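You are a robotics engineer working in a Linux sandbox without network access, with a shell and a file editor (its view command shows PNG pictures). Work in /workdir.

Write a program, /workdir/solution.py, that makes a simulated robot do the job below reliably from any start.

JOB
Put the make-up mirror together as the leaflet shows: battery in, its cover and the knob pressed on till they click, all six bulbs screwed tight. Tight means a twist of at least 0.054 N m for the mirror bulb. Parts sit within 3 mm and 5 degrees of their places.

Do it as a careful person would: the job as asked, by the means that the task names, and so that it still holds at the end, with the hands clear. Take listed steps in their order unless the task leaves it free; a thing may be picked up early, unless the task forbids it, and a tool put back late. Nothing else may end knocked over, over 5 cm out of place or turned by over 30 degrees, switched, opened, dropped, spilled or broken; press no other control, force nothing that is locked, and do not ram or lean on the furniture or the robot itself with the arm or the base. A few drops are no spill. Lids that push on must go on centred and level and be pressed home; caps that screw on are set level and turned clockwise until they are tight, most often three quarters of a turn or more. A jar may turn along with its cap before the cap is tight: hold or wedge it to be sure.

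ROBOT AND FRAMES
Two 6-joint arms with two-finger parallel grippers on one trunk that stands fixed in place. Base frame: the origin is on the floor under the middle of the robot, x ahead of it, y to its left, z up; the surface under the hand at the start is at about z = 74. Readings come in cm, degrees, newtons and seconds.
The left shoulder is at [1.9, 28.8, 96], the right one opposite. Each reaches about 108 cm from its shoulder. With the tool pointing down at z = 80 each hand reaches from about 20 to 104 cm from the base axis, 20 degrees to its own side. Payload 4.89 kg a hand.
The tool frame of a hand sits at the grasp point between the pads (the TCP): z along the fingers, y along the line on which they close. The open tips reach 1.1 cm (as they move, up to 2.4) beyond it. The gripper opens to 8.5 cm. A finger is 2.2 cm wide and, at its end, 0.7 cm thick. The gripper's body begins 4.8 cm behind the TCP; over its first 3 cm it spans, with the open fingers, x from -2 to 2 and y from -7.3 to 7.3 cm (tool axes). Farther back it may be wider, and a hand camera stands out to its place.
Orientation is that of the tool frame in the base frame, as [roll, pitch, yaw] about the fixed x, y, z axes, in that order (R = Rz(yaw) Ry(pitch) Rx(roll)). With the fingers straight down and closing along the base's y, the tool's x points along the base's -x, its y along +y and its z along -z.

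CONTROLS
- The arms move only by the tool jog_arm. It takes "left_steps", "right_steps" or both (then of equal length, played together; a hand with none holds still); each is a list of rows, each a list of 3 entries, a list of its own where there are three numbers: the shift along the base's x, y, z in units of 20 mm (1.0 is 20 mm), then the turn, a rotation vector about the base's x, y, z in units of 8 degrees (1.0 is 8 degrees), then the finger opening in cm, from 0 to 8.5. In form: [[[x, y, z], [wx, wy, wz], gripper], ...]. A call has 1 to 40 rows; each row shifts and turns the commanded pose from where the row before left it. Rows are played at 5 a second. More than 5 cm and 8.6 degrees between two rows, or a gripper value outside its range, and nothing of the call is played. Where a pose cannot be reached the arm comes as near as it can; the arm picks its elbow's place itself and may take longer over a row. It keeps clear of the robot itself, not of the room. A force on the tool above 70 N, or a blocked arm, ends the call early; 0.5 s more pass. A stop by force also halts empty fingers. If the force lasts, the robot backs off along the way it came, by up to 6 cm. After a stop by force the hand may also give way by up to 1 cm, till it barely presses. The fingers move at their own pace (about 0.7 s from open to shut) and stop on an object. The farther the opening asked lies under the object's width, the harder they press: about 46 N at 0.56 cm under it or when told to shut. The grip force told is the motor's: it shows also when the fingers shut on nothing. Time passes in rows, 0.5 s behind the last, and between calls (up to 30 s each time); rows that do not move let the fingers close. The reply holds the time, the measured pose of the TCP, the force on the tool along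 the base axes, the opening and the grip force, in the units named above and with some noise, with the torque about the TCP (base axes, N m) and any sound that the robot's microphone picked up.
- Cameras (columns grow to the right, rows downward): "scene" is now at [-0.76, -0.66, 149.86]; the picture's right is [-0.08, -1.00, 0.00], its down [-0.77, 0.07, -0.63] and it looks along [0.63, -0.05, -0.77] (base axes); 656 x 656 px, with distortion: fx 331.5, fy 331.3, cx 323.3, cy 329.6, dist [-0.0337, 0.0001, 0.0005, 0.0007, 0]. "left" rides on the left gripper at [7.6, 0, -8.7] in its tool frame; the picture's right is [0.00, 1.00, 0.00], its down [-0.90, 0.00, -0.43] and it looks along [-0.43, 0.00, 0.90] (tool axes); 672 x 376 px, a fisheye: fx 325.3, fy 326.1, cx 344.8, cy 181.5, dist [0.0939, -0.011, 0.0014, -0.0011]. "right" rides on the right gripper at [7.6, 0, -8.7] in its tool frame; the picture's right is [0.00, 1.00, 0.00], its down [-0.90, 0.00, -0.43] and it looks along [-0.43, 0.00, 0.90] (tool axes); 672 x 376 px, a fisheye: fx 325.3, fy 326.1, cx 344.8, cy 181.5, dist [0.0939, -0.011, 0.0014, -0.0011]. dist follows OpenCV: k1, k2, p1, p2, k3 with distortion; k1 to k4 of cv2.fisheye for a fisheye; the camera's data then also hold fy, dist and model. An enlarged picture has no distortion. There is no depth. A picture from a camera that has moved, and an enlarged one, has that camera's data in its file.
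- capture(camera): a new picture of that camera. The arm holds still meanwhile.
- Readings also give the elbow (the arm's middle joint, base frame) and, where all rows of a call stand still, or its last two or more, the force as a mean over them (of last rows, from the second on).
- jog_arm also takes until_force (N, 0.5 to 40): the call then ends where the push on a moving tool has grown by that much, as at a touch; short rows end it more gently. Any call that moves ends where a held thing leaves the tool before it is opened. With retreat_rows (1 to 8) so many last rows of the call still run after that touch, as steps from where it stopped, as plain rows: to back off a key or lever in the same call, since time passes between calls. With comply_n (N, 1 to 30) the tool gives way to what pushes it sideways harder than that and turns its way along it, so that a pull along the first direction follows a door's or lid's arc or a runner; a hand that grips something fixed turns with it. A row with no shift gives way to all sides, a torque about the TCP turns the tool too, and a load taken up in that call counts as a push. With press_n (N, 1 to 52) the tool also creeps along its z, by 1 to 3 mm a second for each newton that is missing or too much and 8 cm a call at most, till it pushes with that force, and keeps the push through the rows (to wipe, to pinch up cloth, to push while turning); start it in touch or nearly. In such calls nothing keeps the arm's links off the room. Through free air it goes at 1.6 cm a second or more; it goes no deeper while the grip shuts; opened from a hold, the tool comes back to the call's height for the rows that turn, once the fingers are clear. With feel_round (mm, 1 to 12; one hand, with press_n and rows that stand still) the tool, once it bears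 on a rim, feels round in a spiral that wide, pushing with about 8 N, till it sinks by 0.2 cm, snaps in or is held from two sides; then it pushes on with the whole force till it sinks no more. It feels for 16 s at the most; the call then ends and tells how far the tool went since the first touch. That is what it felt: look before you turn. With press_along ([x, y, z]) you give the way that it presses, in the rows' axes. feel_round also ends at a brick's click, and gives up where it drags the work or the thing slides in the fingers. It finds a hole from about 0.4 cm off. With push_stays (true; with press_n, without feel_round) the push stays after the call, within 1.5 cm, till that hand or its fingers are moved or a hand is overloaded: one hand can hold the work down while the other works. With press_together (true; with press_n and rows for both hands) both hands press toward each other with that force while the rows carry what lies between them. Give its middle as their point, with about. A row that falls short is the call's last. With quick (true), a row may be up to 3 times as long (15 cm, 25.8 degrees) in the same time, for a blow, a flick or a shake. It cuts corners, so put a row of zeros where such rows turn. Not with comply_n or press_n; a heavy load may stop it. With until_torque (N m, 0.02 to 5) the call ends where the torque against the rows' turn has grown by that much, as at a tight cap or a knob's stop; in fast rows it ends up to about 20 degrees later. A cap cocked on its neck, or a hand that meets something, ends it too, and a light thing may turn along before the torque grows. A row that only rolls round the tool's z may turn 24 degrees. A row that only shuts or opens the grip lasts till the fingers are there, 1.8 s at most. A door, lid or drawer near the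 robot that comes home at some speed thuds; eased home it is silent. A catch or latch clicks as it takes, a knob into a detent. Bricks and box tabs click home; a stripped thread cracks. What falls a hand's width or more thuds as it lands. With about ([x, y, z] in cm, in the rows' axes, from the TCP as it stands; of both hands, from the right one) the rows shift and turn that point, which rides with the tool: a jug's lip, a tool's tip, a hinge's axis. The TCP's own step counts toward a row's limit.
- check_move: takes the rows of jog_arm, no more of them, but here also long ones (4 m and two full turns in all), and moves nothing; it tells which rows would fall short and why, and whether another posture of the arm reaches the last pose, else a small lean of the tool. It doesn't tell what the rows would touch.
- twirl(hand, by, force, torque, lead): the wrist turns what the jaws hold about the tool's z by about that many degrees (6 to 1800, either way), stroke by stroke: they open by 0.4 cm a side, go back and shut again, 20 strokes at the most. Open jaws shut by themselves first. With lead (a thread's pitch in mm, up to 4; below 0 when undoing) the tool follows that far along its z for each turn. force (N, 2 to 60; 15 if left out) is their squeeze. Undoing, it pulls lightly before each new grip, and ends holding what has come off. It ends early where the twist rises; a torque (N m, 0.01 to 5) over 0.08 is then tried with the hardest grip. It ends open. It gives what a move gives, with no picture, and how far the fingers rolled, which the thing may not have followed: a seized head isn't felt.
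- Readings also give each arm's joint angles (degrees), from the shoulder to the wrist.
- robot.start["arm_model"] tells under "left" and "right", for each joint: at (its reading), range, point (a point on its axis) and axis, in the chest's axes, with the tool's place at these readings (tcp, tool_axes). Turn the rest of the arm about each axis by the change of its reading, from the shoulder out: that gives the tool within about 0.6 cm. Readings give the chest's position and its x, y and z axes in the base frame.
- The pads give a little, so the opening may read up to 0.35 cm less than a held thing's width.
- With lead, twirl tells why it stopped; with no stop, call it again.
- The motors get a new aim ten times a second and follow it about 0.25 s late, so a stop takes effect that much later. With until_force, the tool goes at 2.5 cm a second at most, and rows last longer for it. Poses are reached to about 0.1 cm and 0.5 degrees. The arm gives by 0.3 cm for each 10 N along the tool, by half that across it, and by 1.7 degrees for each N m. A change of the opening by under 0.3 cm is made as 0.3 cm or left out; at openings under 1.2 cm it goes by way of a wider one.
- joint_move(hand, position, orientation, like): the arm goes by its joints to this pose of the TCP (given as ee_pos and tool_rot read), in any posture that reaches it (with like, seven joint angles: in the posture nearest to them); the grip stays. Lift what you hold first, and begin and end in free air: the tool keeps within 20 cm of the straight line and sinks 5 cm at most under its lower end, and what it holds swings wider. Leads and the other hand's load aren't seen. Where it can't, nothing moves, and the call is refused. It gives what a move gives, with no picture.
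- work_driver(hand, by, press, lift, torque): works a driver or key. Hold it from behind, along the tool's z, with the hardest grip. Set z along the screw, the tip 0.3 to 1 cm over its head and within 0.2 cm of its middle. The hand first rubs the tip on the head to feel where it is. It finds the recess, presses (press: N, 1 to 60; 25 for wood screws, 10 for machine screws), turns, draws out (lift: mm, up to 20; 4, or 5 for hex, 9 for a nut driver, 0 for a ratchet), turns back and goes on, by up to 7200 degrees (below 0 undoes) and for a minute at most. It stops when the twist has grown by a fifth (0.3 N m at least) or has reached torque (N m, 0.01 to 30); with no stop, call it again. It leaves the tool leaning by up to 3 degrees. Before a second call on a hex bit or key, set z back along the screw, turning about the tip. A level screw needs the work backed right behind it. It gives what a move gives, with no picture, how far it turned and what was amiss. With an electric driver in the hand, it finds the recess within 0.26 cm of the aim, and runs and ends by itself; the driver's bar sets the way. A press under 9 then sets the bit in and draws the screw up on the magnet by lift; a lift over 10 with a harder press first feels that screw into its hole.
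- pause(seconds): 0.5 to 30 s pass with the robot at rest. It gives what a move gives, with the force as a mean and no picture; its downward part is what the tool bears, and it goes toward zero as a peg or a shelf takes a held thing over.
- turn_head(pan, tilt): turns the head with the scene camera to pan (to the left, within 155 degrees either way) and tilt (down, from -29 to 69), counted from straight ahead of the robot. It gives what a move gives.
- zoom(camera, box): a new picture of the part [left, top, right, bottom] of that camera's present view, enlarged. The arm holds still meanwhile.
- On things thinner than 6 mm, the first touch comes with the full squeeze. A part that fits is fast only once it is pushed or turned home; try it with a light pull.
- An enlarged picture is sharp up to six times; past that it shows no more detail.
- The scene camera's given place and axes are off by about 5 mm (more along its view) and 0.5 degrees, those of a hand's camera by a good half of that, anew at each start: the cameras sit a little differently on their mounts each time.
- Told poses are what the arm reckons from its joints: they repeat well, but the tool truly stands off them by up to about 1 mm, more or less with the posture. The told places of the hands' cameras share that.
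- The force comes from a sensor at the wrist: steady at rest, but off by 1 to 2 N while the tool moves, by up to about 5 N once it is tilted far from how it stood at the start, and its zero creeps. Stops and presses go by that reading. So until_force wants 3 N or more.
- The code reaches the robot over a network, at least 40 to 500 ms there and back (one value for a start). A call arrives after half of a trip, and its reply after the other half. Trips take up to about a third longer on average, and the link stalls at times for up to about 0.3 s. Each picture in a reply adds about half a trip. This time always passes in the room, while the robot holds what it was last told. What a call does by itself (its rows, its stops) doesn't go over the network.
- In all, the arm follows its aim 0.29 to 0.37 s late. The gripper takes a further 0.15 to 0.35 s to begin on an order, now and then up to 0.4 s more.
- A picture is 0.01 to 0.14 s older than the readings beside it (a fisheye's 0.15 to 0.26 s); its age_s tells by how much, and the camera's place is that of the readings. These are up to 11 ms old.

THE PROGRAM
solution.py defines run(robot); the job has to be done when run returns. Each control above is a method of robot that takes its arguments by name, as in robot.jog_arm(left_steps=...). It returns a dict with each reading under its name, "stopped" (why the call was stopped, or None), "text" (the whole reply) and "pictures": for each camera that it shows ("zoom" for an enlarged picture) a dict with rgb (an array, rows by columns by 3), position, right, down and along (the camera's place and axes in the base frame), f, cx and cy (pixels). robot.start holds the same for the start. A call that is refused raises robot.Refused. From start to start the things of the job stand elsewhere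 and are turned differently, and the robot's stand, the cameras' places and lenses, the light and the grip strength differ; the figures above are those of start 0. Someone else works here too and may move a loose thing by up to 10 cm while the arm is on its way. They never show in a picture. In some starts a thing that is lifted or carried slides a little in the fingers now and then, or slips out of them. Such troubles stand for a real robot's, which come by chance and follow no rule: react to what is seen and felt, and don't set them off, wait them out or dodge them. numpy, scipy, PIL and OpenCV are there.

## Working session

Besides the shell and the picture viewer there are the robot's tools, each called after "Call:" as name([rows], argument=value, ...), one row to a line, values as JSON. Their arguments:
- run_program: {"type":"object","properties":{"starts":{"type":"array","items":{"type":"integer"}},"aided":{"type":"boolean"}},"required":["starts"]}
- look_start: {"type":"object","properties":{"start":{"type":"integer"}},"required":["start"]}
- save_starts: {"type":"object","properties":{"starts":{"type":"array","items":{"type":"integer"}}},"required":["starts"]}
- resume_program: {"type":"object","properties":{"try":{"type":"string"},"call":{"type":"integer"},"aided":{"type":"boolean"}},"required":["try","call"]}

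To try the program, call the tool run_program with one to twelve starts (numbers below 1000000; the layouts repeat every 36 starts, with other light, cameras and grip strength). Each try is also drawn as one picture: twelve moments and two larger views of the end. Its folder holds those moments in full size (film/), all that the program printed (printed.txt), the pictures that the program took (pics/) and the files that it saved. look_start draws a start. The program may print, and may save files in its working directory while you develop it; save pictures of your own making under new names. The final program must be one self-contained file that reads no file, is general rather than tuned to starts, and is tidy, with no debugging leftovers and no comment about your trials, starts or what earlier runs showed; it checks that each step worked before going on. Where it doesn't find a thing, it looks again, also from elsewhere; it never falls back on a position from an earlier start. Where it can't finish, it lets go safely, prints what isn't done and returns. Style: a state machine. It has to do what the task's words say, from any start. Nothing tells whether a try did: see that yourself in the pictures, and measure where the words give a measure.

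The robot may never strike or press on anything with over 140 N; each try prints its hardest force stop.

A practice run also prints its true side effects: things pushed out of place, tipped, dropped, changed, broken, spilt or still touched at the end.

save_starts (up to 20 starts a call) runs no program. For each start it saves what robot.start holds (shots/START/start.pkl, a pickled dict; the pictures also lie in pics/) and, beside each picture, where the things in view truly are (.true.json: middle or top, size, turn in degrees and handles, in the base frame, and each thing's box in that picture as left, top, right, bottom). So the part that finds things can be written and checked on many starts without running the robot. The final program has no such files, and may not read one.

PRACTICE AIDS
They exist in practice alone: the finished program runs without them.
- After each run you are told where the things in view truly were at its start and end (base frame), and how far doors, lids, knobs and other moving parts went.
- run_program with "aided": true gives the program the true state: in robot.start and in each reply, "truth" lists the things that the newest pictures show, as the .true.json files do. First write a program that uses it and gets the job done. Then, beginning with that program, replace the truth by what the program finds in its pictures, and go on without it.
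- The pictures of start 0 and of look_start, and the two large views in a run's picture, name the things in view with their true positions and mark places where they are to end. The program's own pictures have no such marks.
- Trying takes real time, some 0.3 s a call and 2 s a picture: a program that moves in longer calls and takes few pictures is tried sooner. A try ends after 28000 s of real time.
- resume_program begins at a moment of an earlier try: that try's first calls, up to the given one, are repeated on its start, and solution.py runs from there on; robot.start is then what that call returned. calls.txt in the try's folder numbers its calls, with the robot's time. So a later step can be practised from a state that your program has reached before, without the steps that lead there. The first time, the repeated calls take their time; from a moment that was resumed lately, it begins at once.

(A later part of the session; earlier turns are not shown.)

```bash
cd /workdir && wc -l dev/src/*.py && cat dev/src/a_geom.py
```

```text
   352 dev/src/a_geom.py
   183 dev/src/b_kit.py
   308 dev/src/c_plan.py
   361 dev/src/d_see.py
   222 dev/src/da_find.py
   126 dev/src/e_arms.py
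   599 dev/src/f_work.py
   216 dev/src/g_job.py
  2367 total
"""Puts the make-up mirror together: battery, cover, knob, frame and six bulbs.

Lengths are in cm, angles in degrees, poses are 4 x 4 matrices in the base frame.
"""
from copy import deepcopy
from dataclasses import dataclass, replace
from itertools import product

import cv2
import numpy as np
from scipy.sparse.csgraph import dijkstra
from scipy.spatial import ConvexHull
from scipy.spatial.transform import Rotation

HANDS = ('left', 'right')
OTHER = {'left': 'right', 'right': 'left'}
X, Y, Z = np.eye(3)


# ---------------------------------------------------------------- poses

def unit(v):
    v = np.asarray(v, float)
    return v / np.maximum(np.linalg.norm(v, axis=-1, keepdims=True), 1e-12)


def motion(delta):
    """Pose from a shift and a rotation vector; takes one or many."""
    delta = np.asarray(delta, float)
    T = np.zeros(delta.shape[:-1] + (4, 4))
    T[..., :3, :3] = Rotation.from_rotvec(delta[..., 3:], degrees=True).as_matrix()
    T[..., :3, 3] = delta[..., :3]
    T[..., 3, 3] = 1
    return T


def shift(x, y, z):
    return motion([x, y, z, 0, 0, 0])


def turn(axis, angle):
    return motion(np.r_[0, 0, 0, np.multiply(axis, angle)])


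def pose_of(point, z_axis, x_hint):
    z = unit(z_axis)
    x = unit(x_hint - z * np.dot(x_hint, z))
    T = shift(*point)
    T[:3, :3] = np.c_[x, np.cross(z, x), z]
    return T


def inverse(T):
    return np.linalg.inv(T)


def moved(T, points):
    """Points given in the frame T, in the frame that T is given in."""
    return np.asarray(points, float) @ np.swapaxes(T[..., :3, :3], -1, -2) + (
        T[:3, 3] if T.ndim == 2 else T[..., None, :3, 3])


def step_between(A, B):
    """Shift and rotation vector, along the base axes, that lead from A to B."""
    spin = Rotation.from_matrix(B[..., :3, :3] @ np.swapaxes(A[..., :3, :3], -1, -2))
    return np.concatenate([B[..., :3, 3] - A[..., :3, 3], spin.as_rotvec(degrees=True)], -1)


def stepped(T, step):
    out = motion(step) @ shift(*-T[:3, 3]) @ T
    out[..., :3, 3] += T[:3, 3]
    return out


def distance(A, B):
    return float(np.linalg.norm(A[:3, 3] - B[:3, 3]))


def angle_between(u, v):
    return float(np.degrees(np.arccos(np.clip(unit(u) @ unit(v), -1, 1))))


# ---------------------------------------------------------------- the arms

SIDE = {'left': -1.0, 'right': 1.0}
SHOULDER = {'left': np.array([6.0, 42.0, 96.0]), 'right': np.array([6.0, -42.0, 96.0])}
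UPPER_ARM, FOREARM, WRIST_OFFSET, WRIST_LINK, TOOL_LENGTH = 42.5, 39.2, 13.4, 10.0, 24.2
# The joints' ranges, less a margin at their ends and at the stretched elbow.
WORK_RANGE = np.array([[-130, 130], [-85, 106], [9, 157.5], [-60, 267], [-153, 153], [-168, 168]], float)
PLANNED_BEND = 14.0     # the least that plans leave of the elbow's bend, since things may lie a little farther off
PARKS = [np.array([a, -24.0, 82.0, 64.0, 90.0, a]) for a in (-20.0, 10.0, -55.0, 35.0)]


def arm_axes(hand, swing):
    """Directions along and across the plane in which the arm folds."""
    zero = np.zeros_like(swing)
    return (np.stack([np.cos(swing), SIDE[hand] * np.sin(swing), zero], -1),
            np.stack([-np.sin(swing), SIDE[hand] * np.cos(swing), zero], -1))


def in_plane(ahead, pitch):
    return np.sin(pitch)[:, None] * ahead + np.cos(pitch)[:, None] * Z


def forward(hand, q):
    """Tool poses for rows of joint angles, and the two ends of each of the arm's links."""
    swing, lift, bend, nod, wag, roll = np.radians(np.atleast_2d(q)).T
    ahead, across = arm_axes(hand, swing)
    pitch = lift + bend - nod + np.pi / 2
    shoulder = np.broadcast_to(SHOULDER[hand], ahead.shape)
    elbow = shoulder + UPPER_ARM * in_plane(ahead, lift)
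    wrist = elbow + FOREARM * in_plane(ahead, lift + bend)
    link = in_plane(ahead, pitch)
    knee = wrist + WRIST_OFFSET * across
    centre = knee + WRIST_LINK * link
    z = np.cos(wag)[:, None] * across + np.sin(wag)[:, None] * in_plane(ahead, pitch + np.pi / 2)
    x = -np.cos(roll)[:, None] * link - SIDE[hand] * np.sin(roll)[:, None] * np.cross(z, link)
    T = np.zeros((len(z), 4, 4))
    T[:, :3] = np.stack([x, np.cross(z, x), z, centre + TOOL_LENGTH * z], -1)
    T[:, 3, 3] = 1
    links = [(shoulder - 12 * Z, shoulder + 2 * Z),
             (shoulder + 3.8 * across, shoulder + 15.8 * across),
             (shoulder + 13.8 * across, elbow + 13.8 * across),
             (elbow + 2.7 * across, elbow + 14.7 * across),
             (elbow + 0.7 * across, wrist + 0.7 * across),
             (wrist - 1.3 * across, wrist + 12.7 * across),
             (knee - link, centre + link),
             (centre - 2.7 * z, centre + 9 * z)]
    return T, links


def backward(hand, T, wrist_sign):
    """Joint angles for many tool poses with the wrist bent one way; NaN where out of reach."""
    T = np.reshape(T, (-1, 4, 4))
    z = T[:, :3, 2]
    centre = T[:, :3, 3] - TOOL_LENGTH * z - SHOULDER[hand]
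    with np.errstate(invalid='ignore'):
        swing = (np.arctan2(SIDE[hand] * centre[:, 1], centre[:, 0])
                 - np.arcsin(WRIST_OFFSET / np.hypot(centre[:, 0], centre[:, 1])))
        ahead, across = arm_axes(hand, swing)
        wag = wrist_sign * np.arccos(np.clip((z * across).sum(1), -1, 1))
        pitch = np.arctan2(wrist_sign * (z * ahead).sum(1), wrist_sign * z[:, 2]) - np.pi / 2
        out = (centre * ahead).sum(1) - WRIST_LINK * np.sin(pitch)
        up = centre[:, 2] - WRIST_LINK * np.cos(pitch)
        bend = np.arccos((out ** 2 + up ** 2 - UPPER_ARM ** 2 - FOREARM ** 2) / (2 * UPPER_ARM * FOREARM))
    lift = np.arctan2(out, up) - np.arctan2(FOREARM * np.sin(bend), UPPER_ARM + FOREARM * np.cos(bend))
    link = in_plane(ahead, pitch)
    x = T[:, :3, 0]
    roll = np.arctan2(-SIDE[hand] * (x * np.cross(z, link)).sum(1), -(x * link).sum(1))
    q = np.degrees(np.stack([swing, lift, bend, lift + bend + np.pi / 2 - pitch, wag, roll], -1))
    q[:, 3] = (q[:, 3] + 76) % 360 - 76
    return q


def workable(q):
    with np.errstate(invalid='ignore'):
        return ((q >= WORK_RANGE[:, 0]) & (q <= WORK_RANGE[:, 1])).all(-1)


def tip_reach(opening):
    """How far the fingertips stand out beyond the TCP."""
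    return np.sqrt(5.75 ** 2 - (opening / 2 - 0.55) ** 2) - 3.3


LINK_RADII = (6.0, 6.0, 5.0, 5.5, 3.8, 4.0, 4.0, 4.0)
LINK_BALLS = (3, 3, 9, 3, 10, 4, 4, 4)
LINK_OF_BALL = np.repeat(np.arange(8), LINK_BALLS)
BALL_RADII = np.repeat(LINK_RADII, LINK_BALLS)
BALL_MARGINS = np.where(LINK_OF_BALL == 4, 2.6, 1.6)    # what the links keep clear around them
BALL_MARGINS[sum(LINK_BALLS[:5]) - 1] = 4.9             # the forearm's housing stands well out beyond the wrist


def link_balls(links):
    return np.concatenate([a[:, None] + np.linspace(0, 1, n)[:, None] * (b - a)[:, None]
                           for (a, b), n in zip(links, LINK_BALLS)], 1)


def gripper_balls(opening):
    """Balls (x, y, z, radius) in the tool frame that wrap fingers, body and camera."""
    tip, pad = tip_reach(opening), opening / 2
    finger = [(x, pad + 0.56, tip - back, 0.52) for x in (-0.75, 0, 0.75) for back in (0.36, 1.2)]
    finger += [(x, pad + 0.8, tip - 2.3, 0.85) for x in (-0.5, 0.5)]
    finger += [(x, pad + 1.1, tip - 3.9, 1.25) for x in (-0.7, 0.7)]
    finger += [(0, pad + 2.3, tip - 4.3, 1.15), (0, pad / 2 + 4.15, tip / 2 - 5.65, 1.3),
               (0, 5.9, -7.0, 1.4), (0, 2.2, -7.0, 2.5), (-4.3, 1.0, -9.2, 1.8), (8.0, 0.9, -9.5, 2.5)]
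    body = [(0, 0, -10.0, 4.35), (0, 0, -13.0, 4.35), (-4.3, 0, -11.0, 1.8),
            (7.6, 0, -11.0, 2.5), (5.2, 0, -12.0, 1.6)]
    finger = np.array(finger)
    return np.vstack([finger, finger * [1, -1, 1, 1], body])


# ---------------------------------------------------------------- keeping clear

def block(centre, size, radius=0.0):
    """A box with rounded edges: its pose, the half sizes of its core and the rounding."""
    return shift(*centre), np.maximum(np.divide(size, 2.0) - radius, 0), radius


def placed(T, blocks):
    return [(T @ pose, half, radius) for pose, half, radius in blocks]


def balls_of(blocks):
    """Balls that stand for blocks while they are carried."""
    balls = []
    for pose, half, radius in blocks:
        grid = [np.linspace(-h, h, int(np.ceil(h / 1.6)) + 1) for h in half]
        balls += [(*point, radius + 0.1) for point in moved(pose, list(product(*grid)))]
    return np.array(balls)


def block_gaps(points, blocks):
    """Distance from each point to the nearest of the blocks."""
    flat = points.reshape(-1, 3).astype(np.float32)
    gaps = np.full(len(flat), np.inf, np.float32)
    for pose, half, radius in blocks:
        over = np.abs((flat - pose[:3, 3].astype(np.float32)) @ pose[:3, :3].astype(np.float32))
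        over -= half.astype(np.float32)
        inside = np.minimum(np.maximum(np.maximum(over[:, 0], over[:, 1]), over[:, 2]), 0)
        np.maximum(over, 0, out=over)
        np.minimum(gaps, np.sqrt(np.einsum('ij,ij->i', over, over)) + inside - np.float32(radius), out=gaps)
    return gaps.reshape(points.shape[:-1])


def ball_gap(a, a_radii, b, b_radii):
    """Smallest gap between two sets of balls, for each row of the first."""
    squares = (a * a).sum(-1)[..., :, None] + (b * b).sum(-1)[..., None, :] - 2 * a @ np.swapaxes(b, -1, -2)
    return (np.sqrt(np.maximum(squares, 0)) - a_radii[:, None] - b_radii).min((-1, -2))


ROBOT_BLOCKS = [block((1.5, 0, 70), (29, 112, 19.6)), block((-9.5, 0, 115), (11, 11, 80), 5.5),
                block((-5, 0, 152), (22, 22, 16), 6)] + [block((6, y, 80), (24, 24, 8)) for y in (-42, 42)]


class Space:
    """The room that one arm has, with the other arm standing still."""

    def __init__(self, hand, blocks, other_q, opening, load=()):
        self.hand, self.blocks = hand, ROBOT_BLOCKS + blocks
        self.tool = gripper_balls(opening)
        if load:
            balls = balls_of(load)
            balls[:, 3] += 0.06 * np.linalg.norm(balls[:, :3], axis=1)      # it may tilt between the pads
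            self.tool = np.vstack([self.tool, balls])
        T, links = forward(OTHER[hand], other_q)
        gripper = gripper_balls(8.5)
        self.other = np.vstack([link_balls(links)[0], moved(T[0], gripper[:, :3])])
        self.other_radii = np.r_[BALL_RADII, gripper[:, 3]]

    def gaps(self, q):
        """Spare room at each row of joint angles; below zero the arm comes too close."""
        T, links = forward(self.hand, q)
        arm = link_balls(links)
        balls = np.concatenate([arm, moved(T, self.tool[:, :3])], 1)
        radii = np.r_[BALL_RADII, self.tool[:, 3]]
        link = np.r_[LINK_OF_BALL, np.full(len(self.tool), 8)]

        def own(near, far):
            return ball_gap(balls[:, near], radii[near], balls[:, far], radii[far])

        free = link >= 2
        room = block_gaps(balls[:, free], self.blocks) - np.r_[BALL_RADII + BALL_MARGINS, self.tool[:, 3]][free]
        # The arm's own links are known exactly, so a little spare room between them counts as much.
        folded = np.minimum(own(link >= 5, link <= 2) - 3.3, own(link == 8, (link == 3) | (link == 4)) - 2.6)
        return np.min([room.min(1), np.maximum(folded, 3 * folded),
                       ball_gap(balls, radii, self.other, self.other_radii) - 3.5], 0)

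    def rate(self, stations, wrist_sign, slack=0.0):
        """For sequences of tool poses (n, k, 4, 4): the least spare room, and the joint angles."""
        n, k = stations.shape[:2]
        q = backward(self.hand, stations, wrist_sign).reshape(n, k, 6)
        with np.errstate(invalid='ignore'):
            good = (workable(q) & (np.abs(q[..., 4]) > 7) & ((q[..., 2] > PLANNED_BEND) | (slack > 0))).all(1)
            good &= (np.abs(np.diff(q, axis=1)) < 60).all((1, 2))
        room = np.full(n, -np.inf)
        for i in range(k):
            if good.any():
                gaps = self.gaps(q[good, i]) + slack
                room[good] = gaps if i == 0 else np.minimum(room[good], gaps)
                good &= room >= 0
        return room, q

    def route(self, start, goal):
        """Joint angles to pass through, in straight lines, from start to goal; None if there is no way."""
        ends = np.array([start, goal])
        end_room = np.minimum(self.gaps(ends) - 0.15, 1.0)
        if end_room[1] < -0.6:
            return None
        if self.line_is_free(start, goal, end_room):
            return ends
        rng = np.random.default_rng(0)
        for spread in (12, 28, 50):
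            nodes = np.vstack([ends, self.waypoints(ends, spread, rng)])
            room = np.r_[end_room, np.ones(len(nodes) - 2)]
            tcp = forward(self.hand, nodes)[0][:, :3, 3]
            cost = (np.linalg.norm((nodes[:, None] - nodes) * [1, 1, 1, 0.5, 0.5, 0.3], axis=-1)
                    + np.linalg.norm(tcp[:, None] - tcp, axis=-1) + 4)
            known = set()
            for _ in range(400):
                length, before = dijkstra(cost, indices=1, return_predecessors=True)
                if not np.isfinite(length[0]):
                    break
                chain = [0]
                while chain[-1] != 1:
                    chain.append(before[chain[-1]])
                for i, j in zip(chain, chain[1:]):
                    if (i, j) not in known and not self.line_is_free(nodes[i], nodes[j], room[[i, j]]):
                        cost[i, j] = cost[j, i] = np.inf
                        break
                    known.add((i, j))
                else:
                    return nodes[chain]
        return None

    def way_out(self, q, narrower):
        """The nearest joint angles above, behind or beside these that are free in a narrower space too, or None."""
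        T = forward(self.hand, q)[0][0]
        homeward = unit((SHOULDER[self.hand] - T[:3, 3]) * (1, 1, 0))
        ways = sorted(product((0, 2, 4, 7, 11), (0, 3, 6), (0, 0.7), (0, 3.5, -3.5)),
                      key=lambda way: way[0] * (1 + way[2]) + way[1] + 3 * abs(way[3]))
        tools = np.array([shift(*(up * (Z + home * homeward))) @ T @ shift(aside, 0, -back)
                          for up, back, home, aside in ways])
        nodes = np.vstack([q, backward(self.hand, tools[1:], np.sign(q[4]))])
        nodes = nodes[workable(nodes)]
        nodes = nodes[np.abs(nodes - q).max(1) < 45]
        room = np.array([min(self.gaps(q)[0] - 0.15, 0.3), 0.3])
        gaps = narrower.gaps(nodes) if len(nodes) else np.zeros(0)
        clear = [*nodes[gaps > 1.15], *nodes[(gaps > 0.3) & (gaps <= 1.15)]]
        return next((node for node in clear if self.line_is_free(q, node, room, 0.35)), None)

    def waypoints(self, ends, spread, rng):
        """Free postures above and behind the two ends, and around the line between them."""
        found = [PARKS[0]]
        for q, T in zip(ends, forward(self.hand, ends)[0]):
            near = [shift(0, 0, up) @ T @ shift(0, 0, -back) for up in (0, 4, 10, 22) for back in (0, 5, 12)]
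            found += list(backward(self.hand, np.array(near[1:]), np.sign(q[4])))
        share = rng.uniform(0, 1, (120, 1)) + rng.normal(0, spread / 100, (120, 6))
        around = ends[0] + np.clip(share, 0, 1) * (ends[1] - ends[0])
        around += rng.normal(0, spread, (120, 6)) * [0.6, 0.5, 0.6, 1, 1, 1] - [0, spread / 3, 0, 0, 0, 0]
        nodes = np.vstack([found, around])
        nodes = nodes[workable(nodes)]
        nodes = nodes[np.abs(nodes[:, 4]) > 16]
        return nodes[self.gaps(nodes) > 1.2][:70]

    def line_is_free(self, a, b, end_room, most=1.0):
        travel = np.abs(b - a) @ [1.5, 1.4, 1.0, 0.5, 0.4, 0.25]
        share = np.linspace(0, 1, int(travel / 2.0) + 3)
        # The room asked for grows from what the ends have to `most`.
        wanted = np.minimum(np.minimum(end_room[0] + 0.08 * travel * share,
                                       end_room[1] + 0.08 * travel * (1 - share)), most)
        q = a + share[:, None] * (b - a)
        return all((self.gaps(q[part]) >= wanted[part]).all() for part in (slice(2, None, 5), slice(None)))
```

```bash
cd /workdir && cat dev/src/b_kit.py dev/src/c_plan.py
```

```text
# ---------------------------------------------------------------- the kit
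# Board: origin on its top under the foot, x to the right, y to the back.
# Foot: origin in the middle of its top face.  Frame: origin in the middle of its body, z out of the glass.
# Bulb: origin in the middle of the globe, z away from the thread.  Other parts: origin in their middle.

TABLE_Z, BOARD_Z = 74.0, 74.8
FOOT_SIZE, FOOT_HEIGHT = np.array([20.0, 13.5]), 1.6
BOARD_MIDDLE, BOARD_SIZE = np.array([-1.0, -4.0]), np.array([72.0, 32.0])
RINGS = [(x, y) for y in (6.5, -2.0) for x in (15.5, 23.0, 30.5)]
RING_HEIGHT = 1.4
SOCKETS = [(x, y) for y in (-7.8, 0.0, 7.8) for x in (-7.6, 7.6)]
SOCKET_MOUTH = 2.1
GLOBE = 3.4     # across
BULB_CROWN, BULB_COLLAR, BULB_TIP = 2.05, 2.45, 3.65     # how far each is from the middle of the globe
SIZE = {'battery': (6.2, 3.2, 2.0), 'cover': (7.75, 4.7, 2.5), 'knob': (2.6, 2.6, 1.7)}
RESTING_HEIGHT = {'battery': 1.0, 'cover': 1.25, 'knob': 0.85, 'bulb': 1.7, 'frame': 0.9, 'foot': FOOT_HEIGHT}
FOOT_ON_BOARD = shift(0, 0, FOOT_HEIGHT)
FRAME_IN_CRADLE = shift(-24.5, -1.0, 3.3)
FRAME_ON_CRADLE = shift(-19.2, -3.5, 4.1)       # nearer to the foot, lying on the cradle's posts
SEAT = {'battery': shift(-4, -3, 1.2), 'cover': shift(-4, -3, 1.25), 'knob': shift(6, -3, 1.15),
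        'frame': shift(0, 3.5, 18.5) @ turn(X, 90)}
LEAFLET_FACE = shift(0, -9.3, 0) @ turn(X, 60)
STEM_WIDTH = 4.0
LEANS = (0, 7, 14, 21)  # how far off its axis a standing bulb may be taken
LOOK_BACK = 5.5         # how far behind a grasp the hand stops to look

BLOCKS = {
    'board': [block((*BOARD_MIDDLE, -5), (*BOARD_SIZE, 10)), block((0, 0, -10.8), (400, 400, 20)),
              block((0, 70, 60), (400, 44, 200)), block((-90, 40, 60), (50, 140, 200)),
              block((-24.4, -1, 1.2), (22.4, 21.2, 2.4))]
    + [block((x, -1, 1.6), (1.2, 21.2, 3.4)) for x in (-35, -13.8)]       # the frame's cradle, its lugs and its posts
    + [block((-24.5 + x, y, 1.6), (1.6, 1.2, 3.2)) for x in (-5.4, 5.4) for y in (-13.1, 11)]
    + [block((x, y, 0), (2.5, 2.5, 2 * RING_HEIGHT + 0.3), 0.9) for x, y in RINGS],
    'foot': [block((0, 0, -0.8), (*FOOT_SIZE, FOOT_HEIGHT), 0.6), block((0, 3.5, 1.8), (5.3, 3.0, 3.6)),
             block((-4, -3, 0.4), (7, 3.9, 0.8)), block((6, -3, 0.5), (0.6, 0.6, 1.0))],
    'frame': [block((0, 0, 0), (20, 23, 1.8), 0.3), block((0, -15, 0), (STEM_WIDTH, 7, 1.8))]
    + [block((x, y, 1.3), (2.4, 2.4, 1.6), 0.8) for x, y in SOCKETS],
    'leaflet': placed(LEAFLET_FACE, [block((0, 14.85, -1.4), (42.8, 30.2, 3.2)), block((0, 10, -4), (42.8, 20, 8))])
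    + [block((0, 6, 10), (42.8, 8, 20)), block((0, 7, 13.2), (42.8, 3.4, 26.5))],
    'battery': [block((0, 0, 0), SIZE['battery'], 0.2)],
    'cover': [block((0, 0, 0), SIZE['cover'], 0.2)],
    'knob': [block((0, 0, 0), SIZE['knob'], 0.7)],
    'bulb': [block((0, 0, 0), (3.4, 3.4, 4.2), 1.7), block((0, 0, -2.0), (1.9, 1.9, 1.9), 0.95),
             block((0, 0, -3.0), (1.3, 1.3, 1.3), 0.65)],
}
# Ways of turning a part that leave it the same.
SAME = {'battery': [turn(Z, a) for a in (0, 180)], 'cover': [turn(Z, a) for a in (0, 180)],
        'knob': [turn(Z, a) for a in range(0, 360, 20)], 'bulb': [turn(Z, a) for a in range(0, 360, 15)],
        'frame': [np.eye(4)], 'foot': [np.eye(4)]}
UPRIGHT, UPSIDE_DOWN, ON_A_SIDE = [np.eye(4)], [turn(X, 180)], [turn(axis, a) for axis in (X, Y) for a in (90, -90)]


@dataclass(eq=False)
class Thing:
    kind: str
    pose: np.ndarray
    place: object = None    # None while loose, else 'seat', ('ring', index) or ('socket', index)
    fast: bool = False      # clicked home or screwed tight
    lost: bool = False      # no longer where its pose says


def lying(kind, way):
    """Pose over the ground of battery, cover or knob when turned that way."""
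    return shift(0, 0, np.abs(way[2, :3]) @ SIZE[kind] / 2) @ way


def tumbled(kind, pose):
    """Whether battery, cover or knob lies on its side or upside down."""
    return kind in SIZE and pose[2, 2] < 0.5


@dataclass
class Grasp:
    tool: np.ndarray        # the tool's pose in the part's frame
    width: float
    dislike: float
    look: np.ndarray = None     # the tool's pose for a last look at the part

    def __post_init__(self):
        if self.look is None:
            self.look = self.tool @ shift(0, 0, -LOOK_BACK)


def pinch(point, down, across, tilt, width, beyond, dislike):
    """Pads closing along `across` on `point`, the tips `beyond` it, the fingers tilted off `down`."""
    tool = pose_of(point, down, np.cross(across, down)) @ turn(Y, tilt)
    return Grasp(tool @ shift(0, 0, beyond - tip_reach(width)), width, dislike)


def flat_grasps(kind, tips_above_bottom, sides):
    """Grasps from above that leave the part's lower rim free."""
    grasps = []
    for (across, width, dislike), tilt, higher in product(sides, (0, -12, 12, -25, 25), (0, 0.35)):
        lowest = tips_above_bottom + higher - SIZE[kind][2] / 2
        point = (0, 0, lowest + 1.1 * abs(np.sin(np.radians(tilt))))
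        grasps.append(pinch(point, -Z, across, tilt, width, 0, dislike + abs(tilt) / 30 + 2 * higher))
    return grasps


def tumbled_grasps(kind, pose, slants=(45, -45, 55, -35)):
    """Grasps from above; from the slanting ones the hand can give a part a quarter turn about the line of its pads."""
    grasps = []
    for across, slant, higher, nearer in product((X, -X, Y, -Y), slants, (0, 0.5), (0, 0.5)):
        if abs(across @ pose[2, :3]) < 0.5:
            width, up = abs(across @ SIZE[kind]), unit(pose[2, :3] - across * (across @ pose[2, :3]))
            point = higher * up + nearer * np.sign(slant) * np.cross(across, up)
            grasps.append(pinch(point, -up, across, slant, width, 0.6, 3 * (higher + nearer) + width / 4))
    return grasps


def lying_bulb_grasps(bulb):
    """Grasps of the globe from above; those slanting toward the thread can stand the bulb up."""
    side = unit(np.cross(bulb[2, :3], Z))
    grasps = []
    for slant, lean, beyond in product((40, 32, 48, 56, 64, 90, 115), (0, -15, 15, -30, 30), (1.0, 0.65)):
        across = turn(Z, lean)[:3, :3] @ side
        dislike = abs(slant - 42) / 40 + abs(lean) / 30 + (1 - beyond)
        grasps.append(pinch((0, 0, 0), -Z, across, -slant, GLOBE, beyond, dislike))
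        if slant > 50:
            grasps.append(pinch((0, 0, 0), -Z, -across, slant, GLOBE, beyond, dislike + 2))
    return grasps


def awkward_bulb_grasps(bulb):
    """Grasps that only serve to get a lying bulb out of a tight spot: askew on the globe, or end to end."""
    up = bulb[2, :3]
    side, grasps = unit(np.cross(up, Z)), []
    for way, tilt, lean, beyond in product((1, -1), (0, -20, 20, -40, 40), (0, -12, 12, -24, 24), (0.8, 0.45)):
        dislike = 4 + abs(tilt) / 40 + abs(lean) / 30 + 3 * (1 - beyond)
        for skew in (0, -20, 20, -38, 38):
            across = turn(up, skew)[:3, :3] @ (turn(Z, lean)[:3, :3] @ side)
            down = unit(-up + across * (up @ across))
            grasps.append(pinch((0, 0, 0), down, way * across, tilt, GLOBE, beyond, dislike + abs(skew) / 20))
        if lean == 0:
            grasps.append(pinch((0, 0, (BULB_CROWN - BULB_TIP) / 2), unit(-up * (1, 1, 0)), way * Z, tilt,
                                BULB_CROWN + BULB_TIP, beyond + 0.2, dislike + 2))
    return grasps


def stem_grasps(tilts, depths, outs=(0,)):
    """Grasps of the frame; it is held best close to its body, with the stem in the middle of the pads."""
    grasps = []
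    for tilt, beyond, out in product(tilts, depths, outs):
        point = (0, -13.05 - abs(tilt) / 60 - out, 0)
        grasp = pinch(point, -Z, X, -tilt, STEM_WIDTH, beyond, abs(tilt - 15) / 20 + 2 * (2.05 - beyond) + out / 2)
        grasp.look = pinch(point, -Z, X, max(8, -tilt), STEM_WIDTH, beyond, 0).look
        grasps.append(grasp)
    return grasps


def makeshift_grasps(thing):
    """Grasps that only serve to bring a thing to where it can be taken properly."""
    if thing.kind == 'frame':
        return stem_grasps((10, 0, -10, -20, -30), (2.05, 1.3, 0.35), (0, 1.5, 3))
    if tumbled(thing.kind, thing.pose):
        return tumbled_grasps(thing.kind, thing.pose, (0, 20, -20))
    if thing.kind == 'cover':
        return flat_grasps('cover', 1.5, [(way * axis, SIZE['cover'] @ axis, 0) for way in (1, -1) for axis in (X, Y)])
    return awkward_bulb_grasps(thing.pose) if thing.kind == 'bulb' and thing.place is None else []


def grasps_for(kind, pose):
    if tumbled(kind, pose):
        return tumbled_grasps(kind, pose)
    if kind == 'battery':
        return flat_grasps(kind, 1.05, [(Y, 3.2, 0), (-Y, 3.2, 0), (X, 6.2, 1), (-X, 6.2, 1)])
    if kind == 'cover':
        return flat_grasps(kind, 1.05, [(Y, 4.7, 0), (-Y, 4.7, 0)])
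    if kind == 'knob':
        return flat_grasps(kind, 0.45, [(T[:3, 0], 2.6, 0) for T in SAME[kind]])
    if kind == 'frame':
        return stem_grasps((15, 20, 25, 10, 5), (2.05,)) + stem_grasps((5, 2.5, 0), (0.35,))
    if kind == 'foot':
        return [pinch((0, 3.5, 2.6), -Z, way * across, tilt, width, 1.9, abs(tilt) / 30 + dislike)
                for (across, width, dislike), way, tilt in product([(Y, 3.0, 0), (X, 5.3, 1)], (1, -1), (0, -15, 15))]
    if pose[2, 2] > 0.9:
        return [pinch((0, 0, 0), -Z, T[:3, 1], -lean, GLOBE, 2.0, lean / 5) for lean in LEANS for T in SAME[kind]]
    return lying_bulb_grasps(pose)


AXIAL_GRASP = pinch((0, 0, 0), -Z, Y, 0, GLOBE, 2.0, 0).tool


# ---------------------------------------------------------------- choosing arm, grasp and posture

JAW_PLAY = 1.1          # how much wider than a part the jaws open
LIFT = 2.5
BACK_OFF = 3.5          # how far the open jaws draw back from a part
SLACK = 0.2             # how much of the planned room may be lost to what the close look shows
FRAME_DROPS = (0.3, 0.9, 1.5)   # heights over its seat at which the frame may be let go
STROKE_STEP = 15.0
TWIRL_ROOM = 120.0      # the least turn that the wrist needs to twirl
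FRAME_SWAYS = motion([(0, 0, 0.6, 2, 1, 0), (0, 0, 0.6, -2, -1, 0), (0, 0, -0.6, 0, 0, 0)])
FOOT_SHIFTS = [(0, 4.2), (2, 3.7), (-2, 3.7), (3.5, 2.3), (4.2, 0), (-4.2, 0), (0, -4.2), (0, 2), (0, 0), (-1, 0)]
FOOT_ASIDE = [(3, -3), (0, -4.2), (4.2, 0), (-3, -3)]     # away from a bulb that lies behind it
FOOT_TURNS = (0, 10, -10, 24, -24, 28, -28, 40, -40, 55, -55)
UNSEEN_TABLE = block((90, 0, 52), (140, 300, 100))


@dataclass
class Goal:
    """Where a part is to be let go, in the frame of the thing that takes it, and how far above that it hovers."""
    base: Thing
    offset: np.ndarray
    place: object = None
    hover: float = 2.0
    dislike: float = 0.0
    back_off: float = BACK_OFF

    @property
    def pose(self):
        return self.base.pose @ self.offset


@dataclass
class Transfer:
    hand: str
    park: np.ndarray    # joint angles of the other arm
    grasp: Grasp
    sign: float         # the way that the wrist is bent
    goal: Goal
    cost: float


@dataclass
class Stroke:
    hand: str
    park: np.ndarray
    sign: float
    start: float        # the bulb's clockwise angle in its socket when the turn begins
    length: float


def opening_for(width):
    return min(width + JAW_PLAY, 8.5)


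def pick_stations(source, grasps):
    return source @ np.array([[grasp.tool, grasp.tool @ shift(0, 0, -2.5), grasp.look] for grasp in grasps])


def put_stations(goals, tools):
    """Where the hand lets go, hovers and backs off to, for goals and the tool's poses in the part's frame."""
    tools = np.array([goal.pose for goal in goals]) @ tools
    raised = motion([(0, 0, goal.hover, 0, 0, 0) for goal in goals]) @ tools
    return np.stack([tools, raised, tools @ motion([(0, 0, -goal.back_off, 0, 0, 0) for goal in goals])], 1)


def in_socket(frame, index, depth=BULB_TIP - BULB_COLLAR):
    """Pose of a bulb whose tip is that deep in a socket; by default right home."""
    return frame @ shift(*SOCKETS[index], SOCKET_MOUTH + BULB_TIP - depth)


def strain(room, sign, q):
    """How little a posture is liked: for lack of room, a flipped wrist or a stretched elbow."""
    cost = 3 * np.clip(0.4 - room, 0, 0.4) + 0.3 * (sign < 0) + np.clip(40 - np.nan_to_num(q[:, 2]), 0, 40) / 30
    return np.where(room >= 0, cost, np.inf)


def effort(q, other_q):
    return np.nan_to_num(np.abs(q - other_q)) @ np.array([3, 3, 3, 2, 2, 1.5]) / 1000


def postures(space, stations, slack=0.0):
    """Cost, wrist sign and first joint angles for each sequence of tool poses."""
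    room, q = space.rate(stations, 1.0, slack)
    sign = np.ones(len(room))
    rest = np.flatnonzero(room < 0)
    if len(rest):
        room[rest], q[rest] = space.rate(stations[rest], -1.0, slack)
        sign[rest] = -1
    return strain(room, sign, q[:, 0]), sign, q[:, 0]


class Scene:
    """What is known of the things on the table, and what the arms can do among them."""

    def __init__(self):
        self.things = []
        self.snags = []     # points at which the fingers met something on their way to a part

    def every(self, kind):
        return [thing for thing in self.things if thing.kind == kind]

    def one(self, kind):
        return next(iter(self.every(kind)), None)

    def at(self, place):
        return next((thing for thing in self.things if thing.place == place), None)

    def lying_bulbs(self):
        return [bulb for bulb in self.every('bulb') if bulb.place is None]

    def riders(self, thing):
        """The parts that are mounted on a thing and go where it goes."""
        bulbs = [bulb for bulb in self.every('bulb') if bulb.place and bulb.place[0] == 'socket']
        seated = [part for part in self.things if part.place == 'seat']
        return {'frame': bulbs, 'foot': seated + bulbs}.get(thing.kind, [])

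    def update(self, thing, pose):
        for rider in self.riders(thing):
            rider.pose = pose @ inverse(thing.pose) @ rider.pose
        thing.pose, thing.lost = pose, False

    def let_fall(self, thing):
        """Takes it that a thing has dropped straight down and has to be looked for."""
        balls = balls_of(placed(thing.pose, BLOCKS[thing.kind]))
        height = (balls[:, 2] - balls[:, 3] - self.ground_under(balls[:, :3])).min()
        self.update(thing, shift(0, 0, -max(height, 0)) @ thing.pose)
        thing.lost = True

    def blocks(self, *without):
        without = [*without, *(rider for thing in without if thing for rider in self.riders(thing))]
        return [b for thing in self.things if thing not in without for b in placed(thing.pose, BLOCKS[thing.kind])]

    def blockers(self, *without):
        return [(thing.pose, SHAPE[thing.kind]) for thing in self.things if thing not in without]

    def clutter(self):
        """A block over the table in which something may lie that is not known."""
        board = self.one('board')
        return placed(board.pose, [block((0, 0, 0), (130, 70, 12.4))]) if board else [UNSEEN_TABLE]

    def ground_under(self, points):
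        """Height of the foot, the board or the table under points."""
        on_foot, on_board = (moved(inverse(self.one(kind).pose), points)[..., :2] for kind in ('foot', 'board'))
        return np.select([(np.abs(on_foot) < FOOT_SIZE / 2).all(-1),
                          (np.abs(on_board - BOARD_MIDDLE) < BOARD_SIZE / 2).all(-1)],
                         [BOARD_Z + FOOT_HEIGHT, BOARD_Z], TABLE_Z)

    def supports(self, kind):
        """The things into or onto which a loose part of this kind may have sunk."""
        return [self.one('board')] + [self.one('foot')] * (kind in SEAT)

    def has_room(self, kind, pose, gap, *without):
        balls = balls_of(placed(pose, BLOCKS[kind]))
        return (block_gaps(balls[:, :3], self.blocks(*without)) - balls[:, 3]).min() > gap

    # -- goals

    def ring_pose(self, index):
        return self.one('board').pose @ shift(*RINGS[index], RING_HEIGHT + BULB_COLLAR)

    def free_rings(self, bulb):
        return [i for i in range(len(RINGS)) if self.has_room('bulb', self.ring_pose(i), 0.2, self.one('board'), bulb)]

    def ring_goals(self, rings):
        return [Goal(self.one('board'), shift(*RINGS[i], RING_HEIGHT + BULB_COLLAR) @ T, ('ring', i), 2.2)
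                for i in rings for T in SAME['bulb']]

    def standing_goals(self, bulb):
        return self.ring_goals(self.free_rings(bulb))

    def seat_goals(self, kind):
        foot = self.one('foot')
        if kind == 'frame':
            return [Goal(foot, shift(0, 0, drop) @ SEAT[kind], 'seat', 4.9 - drop, drop, 4.5) for drop in FRAME_DROPS]
        return [Goal(foot, SEAT[kind] @ T, 'seat', 2.4) for T in SAME[kind]]

    def resting_goals(self, thing, ways=None):
        """Free level places on the board and the table, the nearest first, with the part headed in all directions.

        Battery, cover and knob lie there in any of the given ways, by default as they do now.
        """
        board = self.one('board')
        if thing.kind == 'frame':
            return [Goal(board, FRAME_IN_CRADLE, hover=3.0), Goal(board, FRAME_ON_CRADLE, dislike=0.2)]
        if thing.kind == 'foot':
            return [Goal(board, FOOT_ON_BOARD)]
        if thing.kind == 'bulb':        # it lies level, or tilted with its thread on the ground
            tilt = angle_between(thing.pose[:3, 2], Z)
            rest = shift(0, 0, 0.12) @ turn(X, tilt) if 60 < tilt < 80 else turn(X, 90)
            rests = [shift(0, 0, RESTING_HEIGHT['bulb']) @ rest
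                     @ turn(Z, 90 - np.degrees(np.arctan2(thing.pose[2, 1], thing.pose[2, 0])))]
        else:
            present = max(UPRIGHT + UPSIDE_DOWN + ON_A_SIDE, key=lambda way: way[2, :3] @ thing.pose[2, :3])
            rests = [lying(thing.kind, way) for way in ways or [present]]
        spots = [(x, y, 0) for x in range(-10, 31, 8) for y in (-16, -13)]
        spots += [(x, y, TABLE_Z - BOARD_Z) for x in (42, 48) for y in range(-12, 19, 7)]
        offsets = [shift(*spot) @ turn(Z, angle) @ rest
                   for spot, angle, rest in product(spots, range(0, 360, 45), rests)]
        goals = [Goal(board, offset) for offset in offsets
                 if self.has_room(thing.kind, shift(0, 0, 1) @ board.pose @ offset, 0.5, thing)]
        return sorted(goals, key=lambda goal: distance(goal.pose, thing.pose))

    def righting_goals(self, thing):
        """Resting places at which a tumbled part is a quarter turn nearer to upright."""
        return self.resting_goals(thing, ON_A_SIDE if thing.pose[2, 2] < -0.5 else UPRIGHT)[:128]

    # -- plans

    def transfer(self, thing, goals, hands=HANDS, parks=PARKS[:1], source=None, grasps=None):
        """The best way for one hand to take a thing to one of the goals, or None."""
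        source = thing.pose if source is None else source
        grasps = (grasps or grasps_for(thing.kind, source)) if goals else []
        blocks, best = self.blocks(thing), None
        wary = 0.15 * sum(np.linalg.norm(snag - source[:3, 3]) < 2.5 for snag in self.snags)
        for park, hand, width in product(parks, hands, sorted({grasp.width for grasp in grasps})):
            if best and park is not best.park:
                break
            group = [grasp for grasp in grasps if grasp.width == width]
            space = Space(hand, blocks, park, opening_for(width))
            cost, sign, q = postures(space, pick_stations(source, group), -wary)
            cost += [grasp.dislike for grasp in group]
            order = [i for i in np.argsort(cost) if np.isfinite(cost[i])]
            for first in range(0, len(order), 6):
                if best and best.cost < cost[order[first]] + 0.3:
                    break
                index, ends = map(list, zip(*product(order[first:first + 6], goals)))
                total, _, put_q = postures(space, put_stations(ends, np.array([group[i].tool for i in index])))
                total += cost[index] + [goal.dislike for goal in ends] + effort(put_q, q[index])
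                k = int(np.argmin(total))
                if np.isfinite(total[k]) and (best is None or total[k] < best.cost):
                    best = Transfer(hand, park, group[index[k]], sign[index[k]], ends[k], total[k])
        return best

    def relay(self, thing, goals):
        """A transfer to a resting place from which the thing can be taken to one of the goals, or None."""
        places = [goal for goal in self.resting_goals(thing) if distance(goal.pose, thing.pose) > 1]
        choices = [grasps for grasps in (grasps_for(thing.kind, thing.pose), makeshift_grasps(thing))
                   if grasps and self.transfer(thing, [Goal(thing, np.eye(4), hover=LIFT)], grasps=grasps)]
        for grasps, first in product(choices, range(0, len(places), 16)):
            batch = places[first:first + 16]
            while step := self.transfer(thing, batch, grasps=grasps):
                if self.transfer(thing, goals, source=step.goal.pose):
                    return step
                batch = [goal for goal in batch if goal is not step.goal]
        return None

    def stroke(self, frame, index, hand, park, tool, held=None, slack=0.0):
        """The longest clockwise turn that a hand can give a bulb at a socket of the frame so placed.

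        `tool` is the tool's pose in the bulb's frame.
        """
        bulbs = [b for i in range(len(SOCKETS)) if i != index for b in placed(in_socket(frame, i), BLOCKS['bulb'])]
        blocks = self.blocks(self.one('frame'), held) + placed(frame, BLOCKS['frame']) + bulbs
        space = Space(hand, blocks, park, opening_for(GLOBE))
        angles = np.arange(0, 720, STROKE_STEP)
        rolled = motion([(0, 0, 0, 0, 0, -angle) for angle in angles]) @ tool
        stations = np.stack([in_socket(frame, index, depth) @ rolled for depth in (-1.5, 1.2)], 1)
        best = Stroke(hand, park, 1.0, 0.0, 0.0)
        for sign in (1.0, -1.0):
            room, q = space.rate(stations, sign, slack)
            joined = (room[1:] >= 0) & (room[:-1] >= 0) & (np.abs(np.diff(q[:, 0], axis=0)).max(1) < 2 * STROKE_STEP)
            run = max(np.split(angles, np.flatnonzero(~joined) + 1), key=len)
            if run[-1] - run[0] > best.length:
                best = Stroke(hand, park, sign, run[0], run[-1] - run[0])
        return best

    def screwing(self, frame, index, hands=HANDS):
        """The hand and posture with the most room to twirl a bulb in that socket, or None."""
        for park in PARKS:
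            best = max((self.stroke(frame, index, hand, park, AXIAL_GRASP) for hand in hands), key=lambda s: s.length)
            if best.length >= TWIRL_ROOM:
                return best
        return None

    def can_move(self, thing, goals):
        return bool(self.transfer(thing, goals, parks=PARKS) or self.relay(thing, goals))

    def suits_the_arms(self, sways):
        """Whether the frame can be stood in the foot, and all its sockets got at however it sways."""
        standing = self.one('foot').pose @ SEAT['frame']
        return (all(self.screwing(standing @ sway, index) for sway in sways for index in range(len(SOCKETS)))
                and self.can_move(self.one('frame'), self.seat_goals('frame')))

    def frees_a_bulb(self):
        return any(self.can_move(bulb, self.standing_goals(bulb)) for bulb in self.lying_bulbs())

    def foot_place(self, turns, shifts, wanted):
        """The first of these places for the foot that gives a scene as wanted, or None."""
        board, foot = self.one('board'), self.one('foot')
        for angle, (x, y) in product(turns, shifts):
            goal, trial = Goal(board, FOOT_ON_BOARD @ shift(x, y, 0) @ turn(Z, angle)), deepcopy(self)
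            trial.update(trial.one('foot'), goal.pose)
            if (np.abs(step_between(foot.pose, goal.pose)).max() > 1
                    and self.has_room('foot', shift(0, 0, 0.8) @ goal.pose, 0.2, foot)
                    and wanted(trial) and self.transfer(foot, [goal], parks=PARKS)):
                return goal
        return None

    def better_foot_place(self):
        """The nearest place for the foot that suits the arms; None if its own does, or none does."""
        for sways in (FRAME_SWAYS, [np.eye(4)]):
            if self.suits_the_arms(sways):
                break
            if goal := self.foot_place(FOOT_TURNS, FOOT_SHIFTS, lambda trial: trial.suits_the_arms(sways)):
                return goal
        return None
```

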